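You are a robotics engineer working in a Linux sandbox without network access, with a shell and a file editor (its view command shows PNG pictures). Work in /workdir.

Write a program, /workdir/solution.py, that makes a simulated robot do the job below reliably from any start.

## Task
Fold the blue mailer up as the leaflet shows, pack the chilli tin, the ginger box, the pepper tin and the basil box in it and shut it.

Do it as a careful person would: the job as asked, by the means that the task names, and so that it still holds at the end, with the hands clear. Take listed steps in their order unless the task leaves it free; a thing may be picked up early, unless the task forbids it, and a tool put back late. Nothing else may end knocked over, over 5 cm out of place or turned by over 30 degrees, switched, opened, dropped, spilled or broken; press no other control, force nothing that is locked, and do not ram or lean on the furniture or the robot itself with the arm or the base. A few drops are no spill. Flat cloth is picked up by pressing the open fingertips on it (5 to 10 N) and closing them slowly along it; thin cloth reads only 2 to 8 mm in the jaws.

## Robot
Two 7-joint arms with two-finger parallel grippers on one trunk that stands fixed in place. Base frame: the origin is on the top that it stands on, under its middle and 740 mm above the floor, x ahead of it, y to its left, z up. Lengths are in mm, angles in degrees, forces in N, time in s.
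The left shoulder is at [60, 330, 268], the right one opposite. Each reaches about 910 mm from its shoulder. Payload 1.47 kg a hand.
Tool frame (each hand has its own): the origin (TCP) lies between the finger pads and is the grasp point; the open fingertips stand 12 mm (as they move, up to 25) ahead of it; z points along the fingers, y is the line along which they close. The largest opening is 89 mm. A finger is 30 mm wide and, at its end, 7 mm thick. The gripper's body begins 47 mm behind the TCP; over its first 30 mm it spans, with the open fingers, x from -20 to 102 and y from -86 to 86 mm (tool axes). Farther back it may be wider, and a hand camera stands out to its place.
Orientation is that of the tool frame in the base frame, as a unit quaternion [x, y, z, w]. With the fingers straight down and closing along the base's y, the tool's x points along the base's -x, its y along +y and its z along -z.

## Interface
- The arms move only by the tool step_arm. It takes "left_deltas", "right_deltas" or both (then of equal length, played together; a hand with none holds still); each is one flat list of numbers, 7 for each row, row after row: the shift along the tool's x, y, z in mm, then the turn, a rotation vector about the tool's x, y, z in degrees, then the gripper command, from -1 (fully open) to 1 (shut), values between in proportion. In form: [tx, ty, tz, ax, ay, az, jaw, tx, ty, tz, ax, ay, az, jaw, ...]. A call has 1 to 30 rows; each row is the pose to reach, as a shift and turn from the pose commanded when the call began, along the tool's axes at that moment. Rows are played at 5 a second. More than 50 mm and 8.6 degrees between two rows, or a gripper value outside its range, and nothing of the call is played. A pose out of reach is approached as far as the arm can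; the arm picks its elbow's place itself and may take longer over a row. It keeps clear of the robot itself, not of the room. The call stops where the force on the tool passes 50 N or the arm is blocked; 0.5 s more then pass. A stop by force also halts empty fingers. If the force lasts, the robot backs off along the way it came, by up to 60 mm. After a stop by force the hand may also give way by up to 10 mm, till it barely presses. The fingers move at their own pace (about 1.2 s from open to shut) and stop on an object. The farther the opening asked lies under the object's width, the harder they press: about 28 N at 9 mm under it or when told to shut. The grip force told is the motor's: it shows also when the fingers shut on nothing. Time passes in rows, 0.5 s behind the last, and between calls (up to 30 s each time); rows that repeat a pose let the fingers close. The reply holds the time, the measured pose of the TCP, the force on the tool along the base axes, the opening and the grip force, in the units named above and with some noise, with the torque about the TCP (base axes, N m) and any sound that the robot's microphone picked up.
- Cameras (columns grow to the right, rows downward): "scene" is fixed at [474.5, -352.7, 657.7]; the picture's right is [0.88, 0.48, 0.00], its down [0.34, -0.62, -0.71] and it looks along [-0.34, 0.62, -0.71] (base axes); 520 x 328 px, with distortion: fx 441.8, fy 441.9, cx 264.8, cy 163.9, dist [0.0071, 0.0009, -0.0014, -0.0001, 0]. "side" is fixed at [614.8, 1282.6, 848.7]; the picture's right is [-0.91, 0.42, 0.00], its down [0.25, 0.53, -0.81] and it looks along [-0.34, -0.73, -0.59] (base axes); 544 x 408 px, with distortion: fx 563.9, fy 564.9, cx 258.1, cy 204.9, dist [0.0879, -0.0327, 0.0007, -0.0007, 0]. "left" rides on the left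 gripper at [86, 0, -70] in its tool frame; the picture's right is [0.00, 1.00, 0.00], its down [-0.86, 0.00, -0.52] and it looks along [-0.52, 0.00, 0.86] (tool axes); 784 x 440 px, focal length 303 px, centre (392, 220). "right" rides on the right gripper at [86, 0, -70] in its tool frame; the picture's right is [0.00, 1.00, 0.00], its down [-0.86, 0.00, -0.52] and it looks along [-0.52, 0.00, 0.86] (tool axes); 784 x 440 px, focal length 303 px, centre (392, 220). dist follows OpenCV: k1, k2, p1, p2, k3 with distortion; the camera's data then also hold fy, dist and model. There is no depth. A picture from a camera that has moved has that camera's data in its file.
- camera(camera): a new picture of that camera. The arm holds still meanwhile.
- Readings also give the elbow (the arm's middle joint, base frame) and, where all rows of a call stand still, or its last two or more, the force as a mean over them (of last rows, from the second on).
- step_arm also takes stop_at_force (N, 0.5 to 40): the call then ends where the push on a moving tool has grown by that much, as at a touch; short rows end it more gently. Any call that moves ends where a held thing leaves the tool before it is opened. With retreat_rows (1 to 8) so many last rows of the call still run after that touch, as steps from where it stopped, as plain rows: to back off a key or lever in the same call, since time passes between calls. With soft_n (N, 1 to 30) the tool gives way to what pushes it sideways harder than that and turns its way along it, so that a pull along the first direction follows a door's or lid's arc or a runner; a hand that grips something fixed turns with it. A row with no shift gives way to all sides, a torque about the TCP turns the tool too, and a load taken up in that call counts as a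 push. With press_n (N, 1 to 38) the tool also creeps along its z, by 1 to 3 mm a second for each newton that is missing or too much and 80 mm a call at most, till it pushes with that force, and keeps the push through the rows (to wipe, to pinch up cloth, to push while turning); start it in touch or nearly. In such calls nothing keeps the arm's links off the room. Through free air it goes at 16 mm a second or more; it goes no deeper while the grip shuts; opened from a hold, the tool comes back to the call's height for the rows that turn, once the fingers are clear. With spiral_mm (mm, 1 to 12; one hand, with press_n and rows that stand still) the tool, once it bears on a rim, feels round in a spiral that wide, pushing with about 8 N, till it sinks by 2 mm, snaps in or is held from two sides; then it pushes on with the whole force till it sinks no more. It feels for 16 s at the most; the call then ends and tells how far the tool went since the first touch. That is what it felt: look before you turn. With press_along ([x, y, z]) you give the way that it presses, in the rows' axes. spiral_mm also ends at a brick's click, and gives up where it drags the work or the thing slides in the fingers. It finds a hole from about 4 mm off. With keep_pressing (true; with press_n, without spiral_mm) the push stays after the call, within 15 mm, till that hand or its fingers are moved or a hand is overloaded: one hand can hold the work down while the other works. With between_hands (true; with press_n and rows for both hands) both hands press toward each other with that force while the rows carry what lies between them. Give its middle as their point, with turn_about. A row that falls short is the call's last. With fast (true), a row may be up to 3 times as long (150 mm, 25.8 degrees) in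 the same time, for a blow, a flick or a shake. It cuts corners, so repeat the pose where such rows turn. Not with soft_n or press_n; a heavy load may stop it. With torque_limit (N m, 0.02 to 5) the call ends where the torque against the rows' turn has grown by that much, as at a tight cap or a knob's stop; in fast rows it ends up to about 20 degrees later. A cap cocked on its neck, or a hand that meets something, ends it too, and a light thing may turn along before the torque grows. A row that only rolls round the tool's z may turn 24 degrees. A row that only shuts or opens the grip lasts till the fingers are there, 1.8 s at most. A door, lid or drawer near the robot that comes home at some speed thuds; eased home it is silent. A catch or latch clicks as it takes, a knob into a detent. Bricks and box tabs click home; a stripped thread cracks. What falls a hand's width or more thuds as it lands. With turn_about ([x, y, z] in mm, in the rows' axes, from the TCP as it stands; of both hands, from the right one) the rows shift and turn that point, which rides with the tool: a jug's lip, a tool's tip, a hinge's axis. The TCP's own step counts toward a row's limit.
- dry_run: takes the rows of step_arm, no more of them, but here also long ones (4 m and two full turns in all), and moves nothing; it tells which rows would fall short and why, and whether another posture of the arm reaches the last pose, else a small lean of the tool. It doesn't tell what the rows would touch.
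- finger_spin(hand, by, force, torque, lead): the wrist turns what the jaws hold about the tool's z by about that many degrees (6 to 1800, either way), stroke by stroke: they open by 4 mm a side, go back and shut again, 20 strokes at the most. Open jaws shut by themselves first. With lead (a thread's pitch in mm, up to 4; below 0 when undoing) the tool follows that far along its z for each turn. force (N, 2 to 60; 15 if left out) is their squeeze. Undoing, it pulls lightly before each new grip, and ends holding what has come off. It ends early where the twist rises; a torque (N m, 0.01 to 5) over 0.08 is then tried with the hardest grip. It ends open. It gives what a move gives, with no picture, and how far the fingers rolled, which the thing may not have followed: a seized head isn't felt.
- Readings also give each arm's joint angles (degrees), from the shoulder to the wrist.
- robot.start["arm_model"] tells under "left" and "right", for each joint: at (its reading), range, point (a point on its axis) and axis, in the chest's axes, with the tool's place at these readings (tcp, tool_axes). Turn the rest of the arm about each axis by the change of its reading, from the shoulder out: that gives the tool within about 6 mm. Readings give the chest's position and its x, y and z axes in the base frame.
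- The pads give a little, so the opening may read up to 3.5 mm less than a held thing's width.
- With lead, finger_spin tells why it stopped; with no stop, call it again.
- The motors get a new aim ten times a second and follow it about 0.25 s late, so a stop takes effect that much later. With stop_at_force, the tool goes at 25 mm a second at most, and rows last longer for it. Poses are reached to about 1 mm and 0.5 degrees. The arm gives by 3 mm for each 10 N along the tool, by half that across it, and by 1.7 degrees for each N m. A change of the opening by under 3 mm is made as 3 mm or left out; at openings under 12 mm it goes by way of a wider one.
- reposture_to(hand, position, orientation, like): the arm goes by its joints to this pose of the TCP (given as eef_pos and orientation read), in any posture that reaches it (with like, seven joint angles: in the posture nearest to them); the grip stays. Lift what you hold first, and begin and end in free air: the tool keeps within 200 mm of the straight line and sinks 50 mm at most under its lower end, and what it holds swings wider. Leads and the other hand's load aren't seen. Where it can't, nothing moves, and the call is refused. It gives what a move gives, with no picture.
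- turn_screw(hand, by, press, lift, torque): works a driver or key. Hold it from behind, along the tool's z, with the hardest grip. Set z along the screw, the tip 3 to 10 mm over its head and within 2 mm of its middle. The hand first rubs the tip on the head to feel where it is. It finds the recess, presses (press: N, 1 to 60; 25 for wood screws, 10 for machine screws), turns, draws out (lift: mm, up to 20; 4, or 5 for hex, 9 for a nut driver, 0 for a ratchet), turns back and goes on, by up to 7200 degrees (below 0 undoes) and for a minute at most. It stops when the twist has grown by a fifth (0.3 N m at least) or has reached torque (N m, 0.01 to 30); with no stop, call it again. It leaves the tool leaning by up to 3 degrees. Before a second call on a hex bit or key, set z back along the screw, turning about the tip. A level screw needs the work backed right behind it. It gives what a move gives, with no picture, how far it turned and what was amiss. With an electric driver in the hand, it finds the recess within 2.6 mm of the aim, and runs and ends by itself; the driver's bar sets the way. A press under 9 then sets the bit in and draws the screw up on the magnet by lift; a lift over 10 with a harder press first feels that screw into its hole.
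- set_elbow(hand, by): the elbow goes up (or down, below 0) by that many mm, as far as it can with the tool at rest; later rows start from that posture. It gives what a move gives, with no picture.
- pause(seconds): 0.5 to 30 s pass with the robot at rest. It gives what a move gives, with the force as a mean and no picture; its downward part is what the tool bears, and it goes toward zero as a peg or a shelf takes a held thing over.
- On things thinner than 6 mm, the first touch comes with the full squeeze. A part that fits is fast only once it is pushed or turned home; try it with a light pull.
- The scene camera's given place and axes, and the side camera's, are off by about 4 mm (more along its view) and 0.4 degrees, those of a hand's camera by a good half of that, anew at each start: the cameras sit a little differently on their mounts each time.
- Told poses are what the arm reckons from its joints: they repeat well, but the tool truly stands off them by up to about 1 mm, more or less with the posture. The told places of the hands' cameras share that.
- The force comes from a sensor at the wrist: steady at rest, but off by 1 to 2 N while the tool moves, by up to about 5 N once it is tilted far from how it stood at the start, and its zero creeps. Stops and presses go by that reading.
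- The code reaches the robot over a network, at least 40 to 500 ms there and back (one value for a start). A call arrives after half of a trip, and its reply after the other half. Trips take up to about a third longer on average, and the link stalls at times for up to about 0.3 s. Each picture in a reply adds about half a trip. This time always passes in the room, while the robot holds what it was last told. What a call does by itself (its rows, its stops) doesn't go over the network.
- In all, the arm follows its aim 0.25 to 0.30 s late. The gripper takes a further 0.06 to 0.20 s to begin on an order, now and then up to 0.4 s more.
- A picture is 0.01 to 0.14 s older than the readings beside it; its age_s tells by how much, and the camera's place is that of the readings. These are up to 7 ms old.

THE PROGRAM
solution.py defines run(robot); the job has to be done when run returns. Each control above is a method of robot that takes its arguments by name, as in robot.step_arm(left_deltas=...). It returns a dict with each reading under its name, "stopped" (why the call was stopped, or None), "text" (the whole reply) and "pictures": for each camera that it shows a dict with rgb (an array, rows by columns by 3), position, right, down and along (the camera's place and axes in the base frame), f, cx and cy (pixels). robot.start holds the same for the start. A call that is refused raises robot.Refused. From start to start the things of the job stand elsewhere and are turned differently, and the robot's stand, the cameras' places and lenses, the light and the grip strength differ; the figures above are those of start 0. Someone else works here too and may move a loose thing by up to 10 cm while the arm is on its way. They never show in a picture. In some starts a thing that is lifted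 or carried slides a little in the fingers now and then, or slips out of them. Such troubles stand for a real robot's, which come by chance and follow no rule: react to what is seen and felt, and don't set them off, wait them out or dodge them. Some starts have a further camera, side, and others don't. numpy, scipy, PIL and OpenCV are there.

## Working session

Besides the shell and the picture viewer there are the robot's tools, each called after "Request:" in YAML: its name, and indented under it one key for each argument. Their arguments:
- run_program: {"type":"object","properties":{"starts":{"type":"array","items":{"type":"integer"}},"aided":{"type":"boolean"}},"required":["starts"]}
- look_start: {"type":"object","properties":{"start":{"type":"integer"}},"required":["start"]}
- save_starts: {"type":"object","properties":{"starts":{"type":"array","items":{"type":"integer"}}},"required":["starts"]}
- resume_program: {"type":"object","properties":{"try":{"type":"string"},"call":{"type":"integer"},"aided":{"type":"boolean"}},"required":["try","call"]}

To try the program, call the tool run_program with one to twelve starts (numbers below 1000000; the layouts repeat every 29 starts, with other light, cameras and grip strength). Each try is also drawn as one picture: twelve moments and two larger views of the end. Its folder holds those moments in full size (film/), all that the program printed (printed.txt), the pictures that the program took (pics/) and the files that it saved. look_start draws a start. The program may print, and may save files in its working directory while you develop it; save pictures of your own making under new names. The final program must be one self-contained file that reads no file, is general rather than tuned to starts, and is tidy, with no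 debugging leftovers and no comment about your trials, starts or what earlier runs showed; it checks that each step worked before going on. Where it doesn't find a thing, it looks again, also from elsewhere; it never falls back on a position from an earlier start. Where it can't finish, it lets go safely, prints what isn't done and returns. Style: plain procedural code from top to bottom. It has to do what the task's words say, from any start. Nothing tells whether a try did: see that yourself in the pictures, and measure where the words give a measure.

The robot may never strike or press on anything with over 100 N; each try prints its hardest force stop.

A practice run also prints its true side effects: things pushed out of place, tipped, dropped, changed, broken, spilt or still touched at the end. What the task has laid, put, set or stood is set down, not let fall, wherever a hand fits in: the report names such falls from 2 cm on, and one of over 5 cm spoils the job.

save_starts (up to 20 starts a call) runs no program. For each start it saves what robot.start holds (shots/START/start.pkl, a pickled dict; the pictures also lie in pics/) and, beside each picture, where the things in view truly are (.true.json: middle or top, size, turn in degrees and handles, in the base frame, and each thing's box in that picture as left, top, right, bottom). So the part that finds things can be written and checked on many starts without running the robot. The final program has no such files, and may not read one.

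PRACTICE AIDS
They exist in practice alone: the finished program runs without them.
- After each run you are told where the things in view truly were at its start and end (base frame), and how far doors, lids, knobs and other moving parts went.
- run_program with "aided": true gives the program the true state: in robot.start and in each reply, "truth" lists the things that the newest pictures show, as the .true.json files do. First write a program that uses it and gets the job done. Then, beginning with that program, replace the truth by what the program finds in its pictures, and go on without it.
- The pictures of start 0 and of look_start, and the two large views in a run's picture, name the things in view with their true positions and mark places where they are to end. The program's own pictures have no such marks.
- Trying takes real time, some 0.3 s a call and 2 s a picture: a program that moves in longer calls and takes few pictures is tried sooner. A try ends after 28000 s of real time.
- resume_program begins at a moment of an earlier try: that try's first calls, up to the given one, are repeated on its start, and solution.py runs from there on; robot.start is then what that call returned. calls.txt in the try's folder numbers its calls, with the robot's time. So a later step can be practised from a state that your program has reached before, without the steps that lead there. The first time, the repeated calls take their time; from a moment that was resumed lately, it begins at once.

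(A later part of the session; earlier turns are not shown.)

```bash
cd /workdir && cat dev/strokes.py
```

```text
# ---------------------------------------------------------------- strokes and holds, in the mailer's frame

def floor_holds(us, vs, cameras=(0, 90, 180, 270)):
    return [fingers([u, v, 3], camera) for u in us for v in vs for camera in cameras]


def leaning_holds(spots, lean=15):
    """Shut fingers that press on the card with a corner. Each spot is u, v and the heading toward which the hand leans."""
    return [fingers([u - 15 * cos(way), v - 15 * sin(way), 3 + 15 * sin(lean)], way + half, 0.0, (lean * cos(way), lean * sin(way)))
            for u, v, way in spots for half in (0, 180)]


def front_grips(us=(-72, -40, 40, 72)):
    return [fingers([u, -61.5, 30], camera) for u in us for camera in (0, 180)]


def spread(grip, jaw):
    """A grip on the front wall, opened outward: the inner finger stays near the wall's foot."""
    return shifted(grip, [0, min(0, 8 - jaw / 2), tip_length(jaw) - tip_length(0)], jaw)


def raising(crease, way, length, camera, angles, below=18):
    """Poses in which the fingers' narrow side carries the free edge of a panel round its crease."""
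    way, poses = np.array([way[0], way[1], 0.0]), []
    for angle, radius in np.broadcast(angles, length):
        along, out = way * cos(angle) + UP * sin(angle), way * sin(angle) - UP * cos(angle)
        point = np.array([crease[0], crease[1], 1.5]) + 1.5 * out + radius * along - below * (UP if angle < 90 else along)
        poses.append(touching([point[0], point[1], max(point[2], 1)], -way, camera))
    return poses


def front_lift():
    angles = np.r_[0, steps(18, 112, 6)]
    strokes = [raising((u, -61.5), (0, -1), np.interp(angles, [0, 18, 78], [62.5, 58.5, 62.5]), camera, angles)
               for u in (-25, 25) for camera in (90, 270)]
    holds = leaning_holds([(s * u, 48, 90 - s * way) for s in SIDES for u, way in ((35, 0), (55, 45), (60, 90))])
    return [strokes], floor_holds((-45, 45), (44,), (0, 180)) + holds, ['front', 'left front ear', 'right front ear']


def back_crease(grips):
    strokes = [[shifted(grip, [0, 123 * (1 - cos(a)), 123 * sin(a)], 0.0) for a in steps(0, 72, 6)] for grip in grips]
    holds = leaning_holds([(s * u, 108, 90 - s * way) for s in SIDES for u, way in ((30, 0), (70, 45), (80, 75))])
    return [strokes], floor_holds((-70, 0, 70), (103,), (0, 90, 180)) + holds[::2], list(PANELS)


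def back_fold(last=147):
    strokes = [raising((u, 61.5), (0, 1), 239, camera, steps(22, last, 6), 30) for u in (-50, 0, 50) for camera in (90, 270)]
    return [strokes], floor_holds((214,), (0,), (0,)) + floor_holds((-214,), (0,), (180,)), ['flap', 'left wing', 'right wing']


def ear_strokes(s, end, last=156):
    """end is -1 for the front ear and 1 for the back one, where the hand leans out from under the lid."""
    strokes = []
    for camera in [90 - 90 * s] + ([270 + 45 * s, 270] if end < 0 else []):
        stroke, axes = [], turn(UP, camera)
        for angle in steps(0, last, 8):
            along, out = np.array([s * cos(angle), -end * sin(angle), 0]), np.array([s * sin(angle), end * cos(angle), 0])
            lean = (s * np.interp(angle, [65, 115], [30, 0]), -np.interp(angle, [20, 90, 146], [0, 10, 18])) if end > 0 else (0, 0)
            corner = axes @ ([15, 12, 0] * np.tanh((4 * out + along * (angle < 20)) @ axes))
            stroke.append(fingers([s * 100, end * 62.5 + 1, 22] + 41 * along + 1.5 * out + corner, camera, 0.0, lean))
        lead = [[s * 35, 32, 0], [0, 25, 0]] if end > 0 else [[0, -14, 0]]
        strokes.append([shifted(stroke[0], by) for by in lead] + stroke)
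    return strokes


def strip_strokes(s):
    """The shut fingers raise the side strip and lay its end over."""
    strokes = []
    for camera in (0, 180):
        stroke = []
        for angle in np.r_[0, steps(6, 96, 5)]:
            stroke += raising((s * 103.2, -10), (s, 0), np.interp(angle, [0, 6, 30, 70], [130.8, 127, 120, 122]), camera, [angle],
                              np.interp(angle, [25, 70], [11, 22]))
        strokes.append(stroke + [fingers([s * (115 - 44 * sin(a)), -10, 70 + 38 * cos(a)], camera) for a in steps(24, 84, 12)])
    return strokes


def roll_strokes(s):
    """The inner finger rolls the raised strip in over the ears, the outer one keeps the outer wall upright."""
    tips = [(u, u + 54, z) for u, z in ((188, 84), (150, 88), (110, 94), (90, 92), (76, 85), (69, 74), (67, 61), (60, 55),
                                        (52, 52), (52, 47))] + [(60, 106, 42), (66, 106, 37), (71, 106, 33), (76, 106, 30)]
    return [[fingers([s * (inner + outer) / 2, -14, z], 270, outer - inner) for inner, outer, z in tips]]


def brace_strokes(s):
    """The rear fingertip draws a back ear down, and so the back wall up, till the front fingertip is on the front ear."""
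    points = [[s * 102, 45 + radius * cos(angle + 40), 0.9 + radius * sin(angle + 40)]
              for angle, radius in ((70, 80), (70, 71), (70, 68), (71, 66.5), (75, 66.5), (80, 66.5), (85, 66.5), (88, 66.5))]
    return [[fingers(point, camera, 20, (0, -2)) for point in points] for camera in (0, 180)]


def flap_grips(us=(-64, 64)):
    return [fingers([u, 64, 193], camera) for u in us for camera in (0, 180)]


def wing_strokes(s, last=146):
    strokes = []
    for camera in (270 + 40 * s, 270 + 85 * s):
        stroke, axes = [], turn(UP, camera)
        for angle in steps(0, last, 8):
            along, out = np.array([s * cos(angle), -sin(angle), 0]), np.array([s * sin(angle), cos(angle), 0])
            lean = s * np.interp(angle, [60, 120], [16, 4]), -np.interp(angle, [20, 90, 140], [0, 10, 18])
            corner = axes @ ([15, 10, 0] * np.tanh((4 * out + along * (angle < 20)) @ axes))
            stroke.append(fingers([s * 92, 63, 132] + 41 * along + 1.5 * out + corner, camera, 0.0, lean))
        strokes.append([shifted(stroke[0], by) for by in ([s * 20, 25, 0], [0, 18, 0])] + stroke)
    return strokes


def tipped(grip, angle):
    """A grip on the upright flap, tipped forward about its crease."""
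    fold, crease = turn([1, 0, 0], angle), np.array([0, 64, 184.5])
    return crease + fold @ (grip[0] - crease), fold @ grip[1], grip[2]


def flap_strokes(angles, last=126):
    """The ends of the shut fingers lead the flap's edge down round its crease."""
    points = [on_panel(dict(angles, flap=angle), 'flap', 0, 300.5 - 15 * (angle > 90), 0) - [0, 15 * (angle > 90), 0]
              for angle in steps(angles['flap'], last, 6)]
    return [[fingers(point + [u, 0, 0], camera) for point in points] for u in (-15, 15) for camera in (90, 270)]


def rim_holds():
    """Shut fingertips on top of a side wall, clear of the lid."""
    return [fingers([s * 113, -22, 62], 90 - 90 * s, 0.0, (s * 14, 0)) for s in SIDES]


def astride(u, camera, lid, flap, lean=0, slack=0):
    """Open fingers astride the flap's crease: the front fingertip on the flap, the rear one on the lid."""
    angles, across = dict(back=89, lid=lid, flap=flap), np.array([0, cos(lean), sin(lean)])
    front, normal = on_panel(angles, 'flap', u, 286, 0), panel_frames(angles)['lid'][0][:, 2]
    jaw = (on_panel(angles, 'lid', u, 200, 0) - front) @ normal / (across @ normal) + slack
    return fingers(front + across * jaw / 2, camera, jaw, (0, -lean))


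def shut_strokes(angles, flap=107):
    """Astride the crease, the fingers fold the flap under and lead it in behind the front wall."""
    first = angles['back'] + angles['lid'] - 89
    states = [(first, angle, 0, 14) for angle in steps(angles['flap'] - 10, flap, 8)]
    states += [(lid, flap, max(0, lid - 46), np.interp(lid, [first, 10], [14, 0])) for lid in steps(first, 67, 4)]
    strokes = []
    for camera in (0, 180):
        stroke = [astride(0, camera, *state) for state in states]
        strokes.append(stroke + [fingers([0, -62 + stroke[-1][2] / 2, 70], camera, stroke[-1][2])])
    return strokes


SLOTS = {'chilli tin': (25, 31, 0), 'ginger box': (-36.5, 31, 5), 'pepper tin': (25, -25, 0), 'basil box': (-36.5, -25, 5)}


def spice_grip(length):
    """The grip across a spice's length, in a frame under its middle; the hand leans away from the lid."""
    return fingers([0, -6, 11], 270, length, (0, -9))


def slot(u, v, tilt, length):
    """That grip at a place on the mailer's floor, tilted about the spice's right end to clear the left wall."""
    tcp, axes, jaw = spice_grip(length)
    tip, end = turn([0, 1, 0], tilt), np.array([length / 2, 0, 0])
    return tip @ (tcp - end) + end + [u, v, 3], tip @ axes, jaw


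def nudge(v, us=(-30, -20, -12, -4, 4, 10, 13, 13, 4)):
    """The shut fingers push a tin along to the right wall."""
    return [fingers([u, v, 18], 270, 0.0, (0, -9)) for u in us]


def ear_fold(s):
    return [ear_strokes(s, 1), ear_strokes(s, -1)], front_grips((-72 * s, -40 * s)), []


def strip_lift(s):
    return [strip_strokes(s)], front_grips((-72 * s, -40 * s)), [SIDES[s] + ' inner']


def first_wall(s):
    return [[[grip] for grip in front_grips((72 * s, 40 * s))], roll_strokes(s)], [stroke[-1] for stroke in brace_strokes(-s)], []


def second_wall(s):
    return [roll_strokes(s)], front_grips((-72 * s, -40 * s)), []


def packing():
    return [[[slot(*SLOTS[name], SPICES[name][0]) for name in SPICES]]], [], []


def wing_fold(s):
    return [wing_strokes(s)], flap_grips((-64 * s,)), []


def closing():
    return [[[tipped(grip, angle) for angle in steps(0, 50, 6)] for grip in flap_grips((-64, 0, 64))],
            flap_strokes(dict(back=89, flap=24)), shut_strokes(dict(back=89, lid=0, flap=69))], rim_holds(), []
```

```bash
cd /workdir && cat dev/steps.py
```

```text
# ---------------------------------------------------------------- the steps of the job
# Each takes the number of its attempt, and raises Failed unless it has seen or felt that it worked.

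def lookouts(hand, attempt):
    """Poses high over the table from which a hand's camera looks all round, the nearest first."""
    way, bearing = np.sign(polar(hand, S['aim'][hand])[5] + 0.01), (30 - 25 * (attempt % 2)) * (-1 if hand == 'left' else 1)
    return [from_polar(hand, [270, bearing, 335 - S['shoulder'][hand][2], 0, 0, way * roll], 0.0) for roll in (135, 45, -45, -135)]


def look_round(attempt):
    """Pictures all round from both hands, and from the fixed cameras."""
    views = []
    for hand in HANDS:
        set_jaw(hand, 0.0)
        rise(hand, 335)
    for hand in sorted(HANDS, key=lambda hand: -gap(arm_balls(hand, arc(hand, S['aim'][hand], lookouts(hand, attempt)[0], 60)),
                                                    arm_balls(OTHER[hand], [S['aim'][OTHER[hand]]]))):
        if not swing(hand, lookouts(hand, attempt)[0]):
            hurry(hand, arc(hand, S['aim'][hand], lookouts(hand, attempt)[0], 60))
    for hand in HANDS:
        for k, pose in enumerate(lookouts(hand, attempt)):
            if k and not swing(hand, pose):
                hurry(hand, arc(hand, S['aim'][hand], pose, 60))
            dwell(0.5)
            views += pictures([hand])
    return views + pictures(['scene', 'side'])


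def survey(attempt):
    """Find the blank, the table and the spices, and how the cameras sit on their mounts."""
    views = pictures(S['mounts']) + look_round(attempt)
    S['place'] = fit(views, search(views, (300, 0, 0), (400, 600, 180)), S['angles'], {})[0]
    shown, matched = agreement(views, S['place'], S['angles'])
    require(matched > max(200, shown / 3), 'the blank is not in sight')
    set_casts(views)
    S['place'] = fit(views, S['place'], S['angles'], {}, (8, 6, 4, 3, 3), list(S['mounts']))[0]
    map_room([view for view in views if view['name'] in HANDS])
    spots = table_spots(np.zeros(3), 1000)
    for name in SPICES:
        place, clarity = find_spice(views, name, spots[mapped('clear', spots) < 5, :2], 26)
        if clarity > CLEARLY:
            S['spices'][name] = place
    keep_survey(views)  # DEV


def raise_front(attempt):
    task = front_lift()
    hand, hold, (k,) = prepare(task)
    stroke = task[0][0][k]
    let_go(*HANDS)
    press_down(OTHER[hand], hold, 28, keep_pressing=True)
    if S['angles']['front'] < 12:
        lift_edge(hand, stroke[0], np.array([0, -1, 0]), (16, 14, 18)[attempt % 3], 38)
        see({'front': 16})
        require(S['angles']['front'] > 7, 'the front wall has stayed flat')
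    reach(hand, shifted(stroke[0], [0, -8, 0]))
    follow(hand, stroke[1:], 12, 8)
    dwell(2)
    follow(hand, [shifted(stroke[8], [0, -10, 30])], 25)
    let_go(*HANDS)
    see({'front': 61})
    require(S['angles']['front'] > 45, 'the front wall has not stayed up')


def crease_back(attempt):
    """Break in the back wall's crease by tilting the floor up against it."""
    hand, hold, (k,) = prepare(back_crease(front_grips()), back_fold())
    pinch_front(hand, front_grips()[k])
    stroke = back_crease([aimed(hand)])[0][0][0]
    press_down(OTHER[hand], hold, 20)
    follow(hand, stroke, 15)
    dwell(2)
    follow(hand, stroke[:-7:-1], 20)
    let_go(OTHER[hand])
    S['angles']['back'] = 31
    if not watch(OTHER[hand], arm_balls(hand, [placed(S['place'], pose) for pose in stroke])):
        rise(OTHER[hand], 125)
    follow(hand, stroke[-7::-1], 20)
    S['front at rest'] -= 10
    see({'back': 31})
    require(S['angles']['back'] > 20, 'the back wall has stayed flat')


def raise_back(attempt):
    hand, hold, (k,) = prepare(back_fold())
    stroke = back_fold(147 + 3 * min(attempt, 2))[0][0][k]
    let_go(*HANDS)
    press_down(OTHER[hand], hold, 22)
    reach(hand, shifted(stroke[0], [0, 25, 0]))
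    follow(hand, stroke, 25)
    dwell(4)
    follow(hand, stroke[::-2][:8], 49)
    see({'back': 76})
    let_go(*HANDS)
    require(S['angles']['back'] > 65, 'the back wall has not stayed up')


def fold_ears(attempt, s, next_task):
    hand, hold, choice = prepare(ear_fold(s), next_task)
    go_ahead(hand, ear_strokes(s, 1)[0][0], hold)
    pinch_front(OTHER[hand], hold)
    for k, end, name in zip(choice, (1, -1), (SIDES[s] + ' back ear', SIDES[s] + ' front ear')):
        if S['angles'][name] < 72:
            fold_over(hand, ear_strokes(s, end, 156 + 3 * min(attempt, 2))[k], 3)
            rise(hand, 125)
            see({name: 84})
            require(S['angles'][name] >= 72, 'the %s has not stayed in' % name)


def raise_strip(attempt, s, next_task):
    """Break in the three creases of a side wall."""
    hand, hold, (k,) = prepare(strip_lift(s), next_task)
    stroke = strip_strokes(s)[k]
    go_ahead(hand, shifted(stroke[0], [s * 20, 0, 0]), hold)
    pinch_front(OTHER[hand], hold)
    outer, top, inner = (SIDES[s] + part for part in (' outer', ' top', ' inner'))
    if on_panel(S['angles'], inner, s * 234, 0)[2] < 14:
        lift_edge(hand, stroke[0], np.array([s, 0, 0]), (10, 12, 9)[attempt % 3], 46)
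    reach(hand, shifted(stroke[0], [s * 8, 0, 0]))
    follow(hand, stroke[1:], 15, 8)
    dwell(2)
    follow(hand, [shifted(stroke[-4], 25 * UP), shifted(stroke[-8], [s * 25, 0, 10])], 35)
    rise(hand, 170)
    see({outer: 42, top: 30, inner: 11})
    require(on_panel(S['angles'], inner, s * 234, 0)[2] > 92, 'the %s wall has not stayed up' % SIDES[s])


def roll_in(hand, s):
    """Roll a side wall in over the ears, squeeze it flat, stroke its tabs into their slots and press them home."""
    (stroke,) = roll_strokes(s)
    reach(hand, stroke[0])
    follow(hand, stroke[:4], 20)
    follow(hand, stroke[4:], 6)
    for u, jaw in ((94.5, 21), (98, 12), (100, 0)):
        follow(hand, [fingers([s * u, -14, 30], 270, jaw)] * 3, 3)
    thickness = measured(hand)[2]
    follow(hand, [shifted(aimed(hand), -26 * UP)], 2.5, stop_at_force=38)
    follow(hand, [at_height(aimed(hand), measured(hand)[0][2])])
    peek('slid', [hand])  # DEV
    follow(hand, [shifted(aimed(hand), 0, jaw) for jaw in (14, 14, 44, 44)])
    follow(hand, [fingers([s * 100, -14, 82], 270, 44)], 25)
    require(7 < thickness < 12.5, 'the %s wall has not rolled in' % SIDES[s])
    set_jaw(hand, 0.0)
    follow(hand, [fingers([s * 100, -10, z], 270) for z in (74, 56)], 3, stop_at_force=22)
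    height = measured(hand)[0][2] - tip_length(0)
    print('   rim', thickness, height)  # DEV
    set_jaw(hand, 30.0)
    rise(hand, 170)
    S['angles'].update({SIDES[s] + part: 90 for part in (' outer', ' top', ' inner', ' back ear', ' front ear')}, front=89, back=89)
    S['front at rest'] = 89
    require(62 < height < 69, 'the %s wall is not home' % SIDES[s])


def roll_first_wall(attempt, s):
    """While the other hand keeps the front and back walls upright by their far ears, roll one side wall in."""
    task = first_wall(s)
    hand, hold, (k, _) = prepare(task)
    pinch_front(hand, task[0][0][k][0])
    stroke = min(brace_strokes(-s), key=lambda stroke: distance(stroke[-1], hold))
    reach(OTHER[hand], stroke[0])
    see()
    follow(OTHER[hand], stroke, 3, 3)
    for newtons in (10, 22):
        follow(OTHER[hand], [aimed(OTHER[hand])] * 6, press_n=newtons, press_along=(-hold[1][2]).tolist())
    S['hold'][OTHER[hand]] = 'press'
    see({'back': 90})
    require(S['angles']['back'] > 84, 'the back wall has not come upright')
    let_go(hand)
    see({'front': 88})
    require(S['angles']['front'] > 80, 'the front wall has not stayed upright')
    roll_in(hand, s)
    let_go(*HANDS)
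    see({'front': 89, 'back': 89})
    require(min(S['angles']['front'], S['angles']['back']) > 81, 'the %s wall does not hold' % SIDES[s])


def roll_second_wall(attempt, s):
    hand, hold, _ = prepare(second_wall(s))
    go_ahead(hand, roll_strokes(s)[0][0], hold)
    pinch_front(OTHER[hand], hold)
    roll_in(hand, s)
    see({SIDES[s] + ' outer': 90})
    require(S['angles'][SIDES[s] + ' outer'] > 82, 'the %s wall does not hold' % SIDES[s])


def table_spots(middle, radius):
    spots = middle * [1, 1, 0] + np.mgrid[-radius:radius:7, -radius:radius:7, 0:1].reshape(3, -1).T
    return spots[mapped('table', spots) > -10]


def spice_grips(name):
    """The two ways of gripping a spice where it was last seen."""
    place = S['spices'][name]
    bottom = 4 * (mapped('clear', place[:3] * [1, 1, 0]) < 0)
    return [shifted(placed(place[:3] + half * UP, spice_grip(SPICES[name][0])), bottom * UP) for half in (0, 180)]


def pick_room(hand, grip):
    return min(arm_room(hand, *shifted(grip, 60 * UP, OPEN))[1], 20)


def pick(hand, name, roll):
    """Take a spice, by the grip that needs the least turn of the wrist to come to a given roll."""
    length = SPICES[name][0]
    for _ in range(3):
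        grip = max(spice_grips(name), key=lambda grip: pick_room(hand, grip) - abs(polar(hand, grip)[5] - roll) / 20)
        if distance(S['aim'][hand], shifted(grip, 45 * UP)) < 15:
            break
        travel(hand, shifted(grip, 45 * UP, OPEN))
        set_jaw(hand, OPEN)
        place, clarity = find_spice(pictures([hand]), name, table_spots(grip[0], 130)[:, :2], S['spices'].pop(name)[3])
        audit_spice(name, place, clarity)  # DEV
        require(clarity > CLEARLY, 'the %s is not where it was' % name)
        S['spices'][name] = place
    resync(hand)
    move(hand, [shifted(grip, 22 * UP, OPEN)] * 2)
    require(not move(hand, [shifted(grip, 0, OPEN)], 6, stop_at_force=6), 'the fingers met the ' + name)
    move(hand, [shifted(grip, 0, length - 14)] * 3)
    S['hold'][hand] = 'spice'
    del S['spices'][name]
    hurry(hand, between(S['aim'][hand], shifted(grip, 30 * UP, length - 14), 10, 8))
    require(abs(measured(hand)[2] - length) < 5, 'the %s is not in the fingers' % name)


def pack(attempt, name):
    length = SPICES[name][0]
    if name not in S['spices']:
        place, clarity = find_spice(look_round(attempt), name, table_spots(np.zeros(3), 1000)[:, :2], 24)
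        require(clarity > CLEARLY, 'the %s is not in sight' % name)
        S['spices'][name] = place
    rooms = {hand: max(pick_room(hand, grip) for grip in spice_grips(name)) for hand in HANDS}
    print('   pick rooms', rooms)  # DEV
    hand = prepare(packing(), wing_fold(1), wing_fold(-1), closing(), workers=[hand for hand in HANDS if rooms[hand] > max(rooms.values()) - 5])[0]
    let_go(*HANDS)
    grip = shifted(slot(*SLOTS[name], length), 0, length - 14)
    pick(hand, name, polar(hand, placed(S['place'], grip))[5])
    reach(hand, shifted(grip, [0, -20 - grip[0][1], 75]))
    require(abs(measured(hand)[2] - length) < 5, 'the %s has left the fingers' % name)
    follow(hand, [shifted(grip, 75 * UP), shifted(grip, 30 * UP)], 20)
    follow(hand, [shifted(grip, -UP)], 5, stop_at_force=5)
    require(aimed(hand)[0][2] < grip[0][2] + 10, 'the %s does not go down to the floor' % name)
    S['hold'][hand] = None
    follow(hand, [shifted(aimed(hand), 0, length + 4)] * 2)
    follow(hand, [shifted(aimed(hand), 16 * UP)])
    S['packed'].append(name)
    if SLOTS[name][0] > 0:
        stroke = nudge(SLOTS[name][1])
        follow(hand, [shifted(stroke[-1], 16 * UP)])
        set_jaw(hand, 0.0)
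        follow(hand, [shifted(stroke[0], 16 * UP)] * 2 + stroke, 25)
    rise(hand, 150)
    place, clarity = find_spice(pictures([hand]), name, table_spots(to_world(S['place'], np.zeros(3)), 100)[:, :2], 25)
    audit_spice(name, place, clarity)  # DEV


def fold_wing(attempt, s):
    name = SIDES[s] + ' wing'
    hand, hold, (k,) = prepare(wing_fold(s), *[wing_fold(-s)] * int(S['angles'][SIDES[-s] + ' wing'] < 45), closing())
    stroke = wing_strokes(s, 152 + 3 * min(attempt, 2))[k]
    let_go(hand)
    go_ahead(hand, stroke[0], hold)
    pinch_flap(OTHER[hand], hold)
    fold_over(hand, stroke, 3)
    see({name: 81})
    require(S['angles'][name] > 72, 'the %s has not stayed in' % name)


def hold_rim():
    """Pin the mailer down by a side wall for the work on its lid. Returns the other hand and the numbers of its strokes."""
    if 'press' not in S['hold'].values():
        hand, hold, choice = prepare(closing())
        let_go(*HANDS)
        press_down(OTHER[hand], hold, 20)
        for _ in range(2):
            move(OTHER[hand], [shifted(S['aim'][OTHER[hand]], force(OTHER[hand]) * [0.45, 0.45, 0])] * 2)
        see()
        S['closing'] = hand, choice
    return S['closing']


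def tip_flap(attempt):
    hand, (k, _, _) = hold_rim()
    pinch_flap(hand, closing()[0][0][k][0])
    grip = aimed(hand)
    follow(hand, [tipped(grip, angle) for angle in steps(0, 50, 6)], 20, 6.5)
    dwell(1.5)
    follow(hand, [tipped(grip, angle) for angle in steps(50, 26, 7)], 20, 8)
    let_go(hand)
    see({'flap': 24})
    require(S['angles']['flap'] > 14, 'the flap has stayed straight')


def fold_flap(attempt):
    hand, (_, k, _) = hold_rim()
    stroke = flap_strokes(S['angles'], 126 + 4 * min(attempt, 2))[k]
    reach(hand, shifted(stroke[0], 20 * UP))
    follow(hand, stroke)
    dwell(1.5)
    follow(hand, stroke[:4:-1] + [shifted(stroke[4], 30 * UP)], 12)
    see({'lid': 0, 'flap': 69})
    require(S['angles']['flap'] > 55, 'the flap has not stayed down')


def shut_lid(attempt):
    hand, (_, _, k) = hold_rim()
    stroke = shut_strokes(S['angles'])[k]
    camera = heading(stroke[0][1][:, 0])
    if S['angles']['lid'] < 72:
        reach(hand, shifted(stroke[0], 20 * UP))
        follow(hand, stroke)
        rise(hand, 150)
        S['angles'].update({'flap': 95, 'left wing': 89, 'right wing': 89})
        see({'lid': 84})
        require(S['angles']['lid'] >= 72, 'the flap has not gone in')
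    reach(hand, fingers([0, -42, 110], camera))
    follow(hand, [fingers([0, -42, 58], camera)], 5, stop_at_force=9)
    dwell(3)
    rise(hand, 150)
    let_go(*HANDS)
    for hand in HANDS:
        watch(hand, mailer_balls())
    S['angles']['flap'] = 90
    see({'lid': 90})
    require(S['angles']['back'] + S['angles']['lid'] > 176, 'the lid has not stayed shut')


def recover():
    """After a mishap: let go, lift the hands clear and see how the mailer stands."""
    S['waiting'] = None
    for hand in HANDS:
        if S['hold'][hand] == 'spice':
            S['hold'][hand] = None
        if 'place' in S:
            let_go(hand)
        if 1.2 < measured(hand)[2] < 14:
            set_jaw(hand, 40.0)
        rise(hand, 170)


def do(step, *details):
    """Do a step, in a few attempts if need be."""
    for attempt in range(3):
        try:
            note(step.__name__, attempt, details)  # DEV
            if attempt and step is not survey:
                see({name: angle for name, angle in S['angles'].items() if name != 'floor'})
            return step(attempt, *details)
        except (Failed, S['robot'].Refused) as trouble:
            print('%s: %s' % (step.__name__.replace('_', ' '), trouble))
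            recover()
    raise Failed(step.__name__.replace('_', ' '))


def main():
    do(survey)
    do(raise_front)
    do(crease_back)
    do(raise_back)
    s = S.setdefault('first side', max(SIDES, key=lambda s: best_way(S['place'], ear_fold(s), HANDS)[0]))
    do(fold_ears, s, strip_lift(s))
    do(raise_strip, s, ear_fold(-s))
    do(fold_ears, -s, first_wall(s))
    do(roll_first_wall, s)
    do(raise_strip, -s, second_wall(-s))
    do(roll_second_wall, -s)
    for name in SPICES:
        do(pack, name)
    for s in SIDES:
        do(fold_wing, s)
    do(tip_flap)
    do(fold_flap)
    do(shut_lid)
```

```bash
cd /workdir && cat dev/ops.py
```

```text
# ---------------------------------------------------------------- travelling

def mailer_balls(places=None):
    points = points_at(S['place'][None] if places is None else places, mailer_points(S['angles'])).reshape(-1, 3)
    return np.float32(np.c_[points, np.full(len(points), 8.0)])


def arm_balls(hand, poses):
    return arm_room(hand, *stacked(poses))[0].reshape(-1, 4)


def path_rooms(hand, poses):
    """For each of some poses, the room that a hand's arm has: in itself, beside the other arm, beside the mailer and over it."""
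    balls, room, _ = arm_room(hand, *stacked(poses))
    if S['hold'][hand] == 'spice':
        balls[:, :2, 3] += 15
        room = np.minimum(room, np.maximum(mapped('table', balls[:, 0]) / 4 - 10, -10))
    other, mailer = arm_balls(OTHER[hand], [S['aim'][OTHER[hand]]]), mailer_balls()
    return np.stack([room + 20, gap(balls, other), gap(balls[:, 2:-4], mailer) + 10, gap(balls[:, :2], mailer) + 8], 1)


def route(hand, start, end):
    """The lowest way round the shoulder from over one pose to over another: its spare room and its stops."""
    tight, best = path_rooms(hand, [start, end]) + [-3, -3, -3, 99], None
    for _, height, aside, out in sorted((height + 4 * abs(aside) + abs(out) + 100 * bool(aside or out), height, aside, out)
                                        for height in (80, 125, 170, 230, 295, 345) for aside in (0, 20, -20, 45, -45)
                                        for out in (0, 90, -90, -250)):
        above, over = (at_height(pose, max(height, pose[0][2])) for pose in (start, end))
        away = [np.maximum(polar(hand, pose) + [out, aside, 0, 0, 0, 0], [235] + [-999] * 5) for pose in (above, over) if out or aside]
        stops = [above] + [from_polar(hand, q, end[2]) for q in away] + [over]
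        poses = [shifted(p, 0, max(start[2], end[2])) for first, last in zip(stops, stops[1:]) for p in arc(hand, first, last, 30)]
        apart = np.array([[distance(at_height(pose, 0), at_height(other, 0)) for other in (start, end)] for pose in poses])
        room = (path_rooms(hand, poses) - np.minimum((tight + apart[..., None] / 8).min(1), 20)).min()
        if best is None or room > best[0] + 3:
            best = room, stops
        if best[0] >= -3:
            break
    return best


def swing(hand, pose):
    """Go to a raised pose by the joints, which brings the elbow straight up again. Tells whether it went."""
    try:
        S['reply'] = S['robot'].reposture_to(hand=hand, position=pose[0].tolist(), like=posture(hand, *pose[:2])[2].tolist(),
                                             orientation=Rotation.from_matrix(pose[1]).as_quat().tolist())
    except S['robot'].Refused as refusal:
        print('   refused', hand, refusal, polar(hand, pose), S['reply'][hand + '_joint angles'])  # DEV
        return False
    S['aim'][hand] = (measured(hand) if S['reply']['stopped'] else pose)[:2] + S['aim'][hand][2:]
    require(not (S['reply']['stopped'] and S['hold'][hand]), S['reply']['stopped'])
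    return not S['reply']['stopped']


def hurry(hand, poses):
    stopped = move(hand, poses) if S['hold'][hand] else move(hand, poses, 140, 25, fast=True)
    require(not stopped, stopped)


def go(hand, pose):
    """Take a hand over everything to a pose of the base frame."""
    resync(hand)
    start = S['aim'][hand]
    if distance(start, pose) < 22:
        hurry(hand, [pose])
        return
    room, stops = route(hand, start, pose)
    if room < -3 or len(stops) > 2: print('   route', hand, round(room), *[p[0] for p in stops])  # DEV
    require(room > -40, 'the %s arm has no clear way' % hand)
    up = between(start, stops[0], 90, 8) + stops[:1] if stops[0][0][2] > start[0][2] + 1 else []
    change = abs(polar(hand, pose) - polar(hand, start))
    if abs(S['reply'][hand + '_joint angles'][2]) + change[1] / 2 + change[5] / 4 > 30:
        hurry(hand, up[:-1])
        up = []
        while len(stops) > 1 and swing(hand, stops[1]):
            stops = stops[1:]
    across = [p for first, last in zip(stops, stops[1:]) for p in arc(hand, first, last, 80)]
    hurry(hand, up + across + across[-1:] + between(stops[-1], pose, 60, 8))
    require(distance(measured(hand), pose) < 12, 'the %s arm fell short' % hand)


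def watch(hand, avoid):
    """Take a free hand to a spot on its own side that is clear of some balls and from which its camera sees the mailer.

    Tells whether it had a clear way to one.
    """
    middle, start, shoulder = to_world(S['place'], [0, 30, 0]), S['aim'][hand], S['shoulder'][hand]
    poses = [from_polar(hand, [radius, bearing, z - shoulder[2], 0, 0,
                               np.clip(wrap(heading(shoulder + turn(UP, bearing) @ [radius, 0, 0] - middle) - bearing), -150, 150)], start[2])
             for radius in (230, 300, 380, 470) for bearing in range(-84, 85, 12) for z in (220, 345)]
    balls, room, roll = arm_room(hand, *stacked(poses))
    things = np.vstack([avoid, mailer_balls(), arm_balls(OTHER[hand], [shifted(S['aim'][OTHER[hand]], z * UP) for z in (0, 100, 200)])])
    room, spots = np.minimum(room + 30, [gap(arm, things) for arm in balls]), stacked(poses)[0]
    cost = (20 * np.maximum(55 - room, 0) + 0.6 * np.linalg.norm(spots - start[0], axis=1)
            + 3 * np.maximum(110 - spots[:, 1] * np.sign(shoulder[1]), 0)
            + np.maximum(np.linalg.norm(spots - middle, axis=1), 330) + 0.5 * abs(roll - S['reply'][hand + '_joint angles'][6]))
    for k in np.argsort(cost)[[0, 1, 2, 3, 5, 8, 12, 17]]:
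        if route(hand, start, poses[k])[0] >= -6:
            go(hand, poses[k])
            return True
    return False


def make_way(hand, avoid):
    """Clear a free hand from some balls; where the other hand hems it in, that one draws back first."""
    if S['hold'][hand] or S['waiting'] == hand or gap(arm_balls(hand, [S['aim'][hand]]), avoid) > 30 or watch(hand, avoid):
        return
    print('   hemmed', hand)  # DEV
    require(not S['hold'][OTHER[hand]], 'the %s arm is hemmed in' % hand)
    home = from_polar(hand, [330, 0, 0, 0, 0, 0], 0.0)
    watch(OTHER[hand], arm_balls(hand, arc(hand, at_height(S['aim'][hand], home[0][2]), home, 60)))
    watch(hand, avoid)


def travel(hand, pose):
    """Go to a pose of the base frame; the other hand makes way unless it holds something."""
    start = S['aim'][hand]
    room, stops = route(hand, start, pose)
    if room < -3 or len(stops) > 2 or path_rooms(hand, [pose])[0, 1] < 15:
        height = max(170, start[0][2], pose[0][2])
        make_way(OTHER[hand], arm_balls(hand, arc(hand, at_height(start, height), at_height(pose, height), 60) + [pose]))
    if S['waiting'] == hand:
        S['waiting'] = None
    go(hand, pose)


def rise(hand, height):
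    resync(hand)
    if S['aim'][hand][0][2] < height - 1:
        hurry(hand, between(S['aim'][hand], at_height(S['aim'][hand], height), 90, 8))


def set_jaw(hand, jaw):
    """Open or shut empty fingers and wait for them."""
    for _ in range(3):
        if abs(measured(hand)[2] - jaw) > 3:
            move(hand, [shifted(S['aim'][hand], 0, jaw)])
    S['aim'][hand] = shifted(S['aim'][hand], 0, jaw)


def dwell(seconds):
    """Let a crease set."""
    S['reply'] = S['robot'].pause(seconds=seconds)


# ---------------------------------------------------------------- looking at the mailer

def support(views, place, angles, panels):
    shown, matched = agreement(views, place, angles, panels)
    return max(matched - 2.3 * (shown - matched), 0)


def measure(views, place, expected):
    """Fit the mailer near a place. The panels in expected are tried at other angles too. Returns place, angles and whether they are sure."""
    angles = dict(S['angles'], **expected)
    slack = {name: 12 if name in expected else 3 for name in PANELS if name in expected or abs(angles[name]) > 5 or name in ('lid', 'flap')}
    place, angles, spread = fit(views, place, angles, slack)
    for name in expected:
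        family = [other for other in PANELS if name in (other, PANELS[other][0], PANELS.get(PANELS[other][0], [None])[0])]
        trials = [angles] + [dict(angles, **{name: angle}) for angle in range(0, 120, 4)]
        best = max(trials, key=lambda trial: support(views, place, trial, family) + 10 * (trial is angles))
        if best is not angles:
            place, angles, spread = fit(views, place, best, slack)
    shown, matched = agreement(views, place, angles)
    sure = spread < 2 and matched > max(60, 0.55 * shown)
    DBG['q'] = ['s%.1f %d/%d' % (spread, matched, shown)] + ['%d/%d' % agreement(views, place, angles, [name])[::-1] for name in expected if len(expected) < 5]  # DEV
    return place, angles, sure


def see(expected={}):
    """Measure the mailer's place and folds, from other viewpoints too if need be. expected holds the angles that have just changed."""
    for attempt in range(4):
        views = pictures(S['mounts'])
        place, angles, sure = measure(views, S['place'], expected)
        place, angles, sure = audit(views, expected, place, angles, sure)  # DEV
        if not sure:
            place, angles, sure = measure(views, search(views, S['place'], (130, 130, 45)), expected)
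        if sure:
            S['place'], S['angles'] = place, angles
            return views
        free = [hand for hand in HANDS if not S['hold'][hand]]
        for hand in free[attempt % 2:][:1] or free:
            watch(hand, np.r_[S['aim'][hand][0], 20][None])
    raise Failed('the mailer cannot be made out')


# ---------------------------------------------------------------- hands at the mailer

def aimed(hand):
    """The commanded pose of a hand in the mailer's frame."""
    tcp, axes, jaw = S['aim'][hand]
    return to_mailer(S['place'], tcp), turn(UP, -S['place'][2]) @ axes, jaw


def reach(hand, pose):
    """Bring a hand down to a pose of the mailer's frame; if the mailer lies loose, make sure that it is still there."""
    target = placed(S['place'], pose)
    travel(hand, target)
    if not S['hold'][OTHER[hand]]:
        see()
        require(distance(placed(S['place'], pose), target) < 20, 'the mailer has moved')
        travel(hand, placed(S['place'], pose))
    if not S['hold'][hand]:
        set_jaw(hand, pose[2])
    resync(hand)


def follow(hand, poses, mm=8, degrees=4, **options):
    """Move through poses of the mailer's frame. Only a touch that was asked for may stop that."""
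    stopped = move(hand, [placed(S['place'], pose) for pose in poses], mm, degrees, **options)
    require(not stopped or 'as was asked' in stopped, stopped)
    return stopped


def let_go(*hands):
    for hand in hands:
        hold, S['hold'][hand], grip = S['hold'][hand], None, aimed(hand)
        if hold == 'press':
            follow(hand, [shifted(grip, 22 * UP)], 12)
        elif hold == 'front':
            follow(hand, [spread(grip, jaw) for jaw in (16, 30, 45, 60, 72, 72)], 15)
            set_jaw(hand, 72)
            rise(hand, 125)
            S['angles']['front'] = S['front at rest']
            if not S['hold'][OTHER[hand]]:
                S['place'] = S['place'] + turn(UP, S['place'][2])[:, 1] * (89 - S['front at rest']) / 3
        elif hold == 'flap':
            set_jaw(hand, 42)
            follow(hand, [shifted(grip, -65 * grip[1][:, 2], 42)], 45)


def go_ahead(hand, pose, hold):
    """Where the other hand, at its hold, would bar a hand's way to a pose, send the hand ahead to wait over that."""
    other, over = OTHER[hand], placed(S['place'], shifted(pose, 20 * UP))
    aim, S['aim'][other] = S['aim'][other], placed(S['place'], hold)
    room, S['aim'][other] = route(hand, S['aim'][hand], over)[0], aim
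    if room < -10:
        print('   ahead', hand, round(room))  # DEV
        let_go(*HANDS)
        travel(hand, over)
        S['waiting'] = hand


def press_down(hand, pose, newtons, **options):
    """Pin the card to the table with the fingertips."""
    reach(hand, shifted(pose, 25 * UP))
    follow(hand, [shifted(pose, 3 * UP)])
    follow(hand, [aimed(hand)] * 5, press_n=newtons, press_along=(-pose[1][2]).tolist(), **options)
    S['hold'][hand] = 'press'
    require(force(hand)[2] > newtons / 2 and distance(measured(hand), placed(S['place'], pose)) < 12, 'the card is not pinned down')


def holding(hand, hold, grip):
    return S['hold'][hand] == hold and distance(aimed(hand), grip) < 16


def squeeze(hand, hold):
    """Wait till the fingers have shut on a wall."""
    for _ in range(4):
        opening = measured(hand)[2]
        move(hand, [S['aim'][hand]] * 2)
        if measured(hand)[2] > opening - 1:
            break
    S['hold'][hand] = hold
    require(1.2 < measured(hand)[2] < 12, 'the fingers have no hold on the ' + hold)


def pinch_front(hand, grip):
    """Take the front wall, unless the hand has it there already; the outer finger sets it upright."""
    if not holding(hand, 'front', grip):
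        let_go(*HANDS)
        wide = 28 + 62.5 * cos(S['angles']['front'] - 6)
        reach(hand, shifted(spread(grip, wide), 50 * UP))
        S['front at rest'] = S['angles']['front']
        require(not follow(hand, [spread(grip, wide)], 15, stop_at_force=8), 'the fingers met the top of the front wall')
        follow(hand, [spread(grip, jaw) for jaw in steps(wide, 0, 14)], 15)
        squeeze(hand, 'front')
        follow(hand, [shifted(grip, -1.5 * UP)])
        S['angles']['front'] = 88
        see()


def pinch_flap(hand, grip):
    """Take the upright flap where it stands, unless the hand has it there already."""
    if not holding(hand, 'flap', grip):
        let_go(hand)
        over = shifted(grip, [0, on_panel(S['angles'], 'flap', 0, 280)[1] - grip[0][1], 0], 50)
        reach(hand, shifted(over, 62 * UP))
        require(not follow(hand, [over], 20, stop_at_force=6), 'the fingers met the top of the flap')
        follow(hand, [grip] * 3)
        squeeze(hand, 'flap')
        see()


def touch_table(hand, pose):
    """Set the shut fingertips lightly on the table."""
    reach(hand, shifted(pose, 20 * UP))
    follow(hand, [shifted(pose, z * UP) for z in np.r_[14, 8, 4, steps(2, -7, 1.5)]], stop_at_force=3)


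def lift_edge(hand, edge, way, newtons, last):
    """Get a flat panel off the table: push on its cut edge, carry it up by friction and let the crease set a little."""
    touch_table(hand, shifted(edge, 6 * way))
    start = shifted(aimed(hand), -3 * way)
    follow(hand, [start] * 6 + [shifted(start, 62.5 * (way * (cos(a) - 1) + UP * sin(a))) for a in steps(0, last, last / 18)],
           press_n=newtons, press_along=(-edge[1].T @ way).tolist())
    dwell(1.5)
    follow(hand, [shifted(aimed(hand), (62.5 * (1 - cos(last)) + 0.7 * newtons + 8) * way)], 12)
    resync(hand)
    follow(hand, [at_height(shifted(edge, 8 * way), aimed(hand)[0][2]), shifted(edge, 8 * way)], 12)


def fold_over(hand, stroke, seconds):
    """Lead a panel round its crease, let that set and go back the same way."""
    reach(hand, stroke[0])
    follow(hand, stroke, 12, 8)
    dwell(seconds)
    follow(hand, stroke[:0:-2] + stroke[:1], 30, 8)


# ---------------------------------------------------------------- moving the mailer

def push(hand, grip, places):
    """Slide the flat blank through some places by a finger at its edge."""
    out = unit(BLANK_MIDDLE - to_mailer(places[0], to_world(places[1], BLANK_MIDDLE)))
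    make_way(OTHER[hand], arm_balls(hand, [placed(place, grip) for place in places]))
    touch_table(hand, shifted(grip, 6 * out))
    grip = at_height(grip, measured(hand)[0][2] + 0.2)
    stopped = move(hand, [placed(place, grip) for place in places], 8, 4)
    S['place'] = places[-1]
    follow(hand, [shifted(aimed(hand), 6 * out), shifted(aimed(hand), 6 * out + 20 * UP)])
    rise(hand, 170)
    require(not stopped, stopped)
    see()


def carry(hand, grip, places):
    """Slide the mailer through some places by its front wall."""
    pinch_front(hand, grip)
    grip = at_height(aimed(hand), grip[0][2])
    poses = [placed(place, grip) for place in places[1:]]
    make_way(OTHER[hand], np.vstack([arm_balls(hand, poses), mailer_balls(places)[::5]]))
    stopped = move(hand, poses + [poses[-1], shifted(poses[-1], -1.5 * UP)], 25, 6)
    S['place'] = places[-1]
    require(not stopped, stopped)
    see()


def prepare(*tasks, workers=HANDS):
    """Bring the mailer to where the first task, and if possible the others, can be done. Returns its worker, hold and strokes' numbers."""
    flat = S['angles']['front'] < 30
    for _ in range(8):
        room, worker, hold, choice = best_way(S['place'], tasks[0], workers)
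        legs = room < AMPLE and (plan_pushes(tasks[0]) if flat else plan_carry(tasks, workers))
        if not legs:
            break
        for hand, grip, places in legs:
            miss = S['place'] - places[0]
            if np.linalg.norm([miss[0], miss[1], 3 * wrap(miss[2])]) < 15:
                (push if flat else carry)(hand, grip, places + miss)
    print('   plan', round(room), worker, hold and (hold[0], round(heading(hold[1][:, 0]))), choice)  # DEV
    require(room > -12 and not legs, 'the arms have no room at the mailer')
    return worker, hold, choice
```

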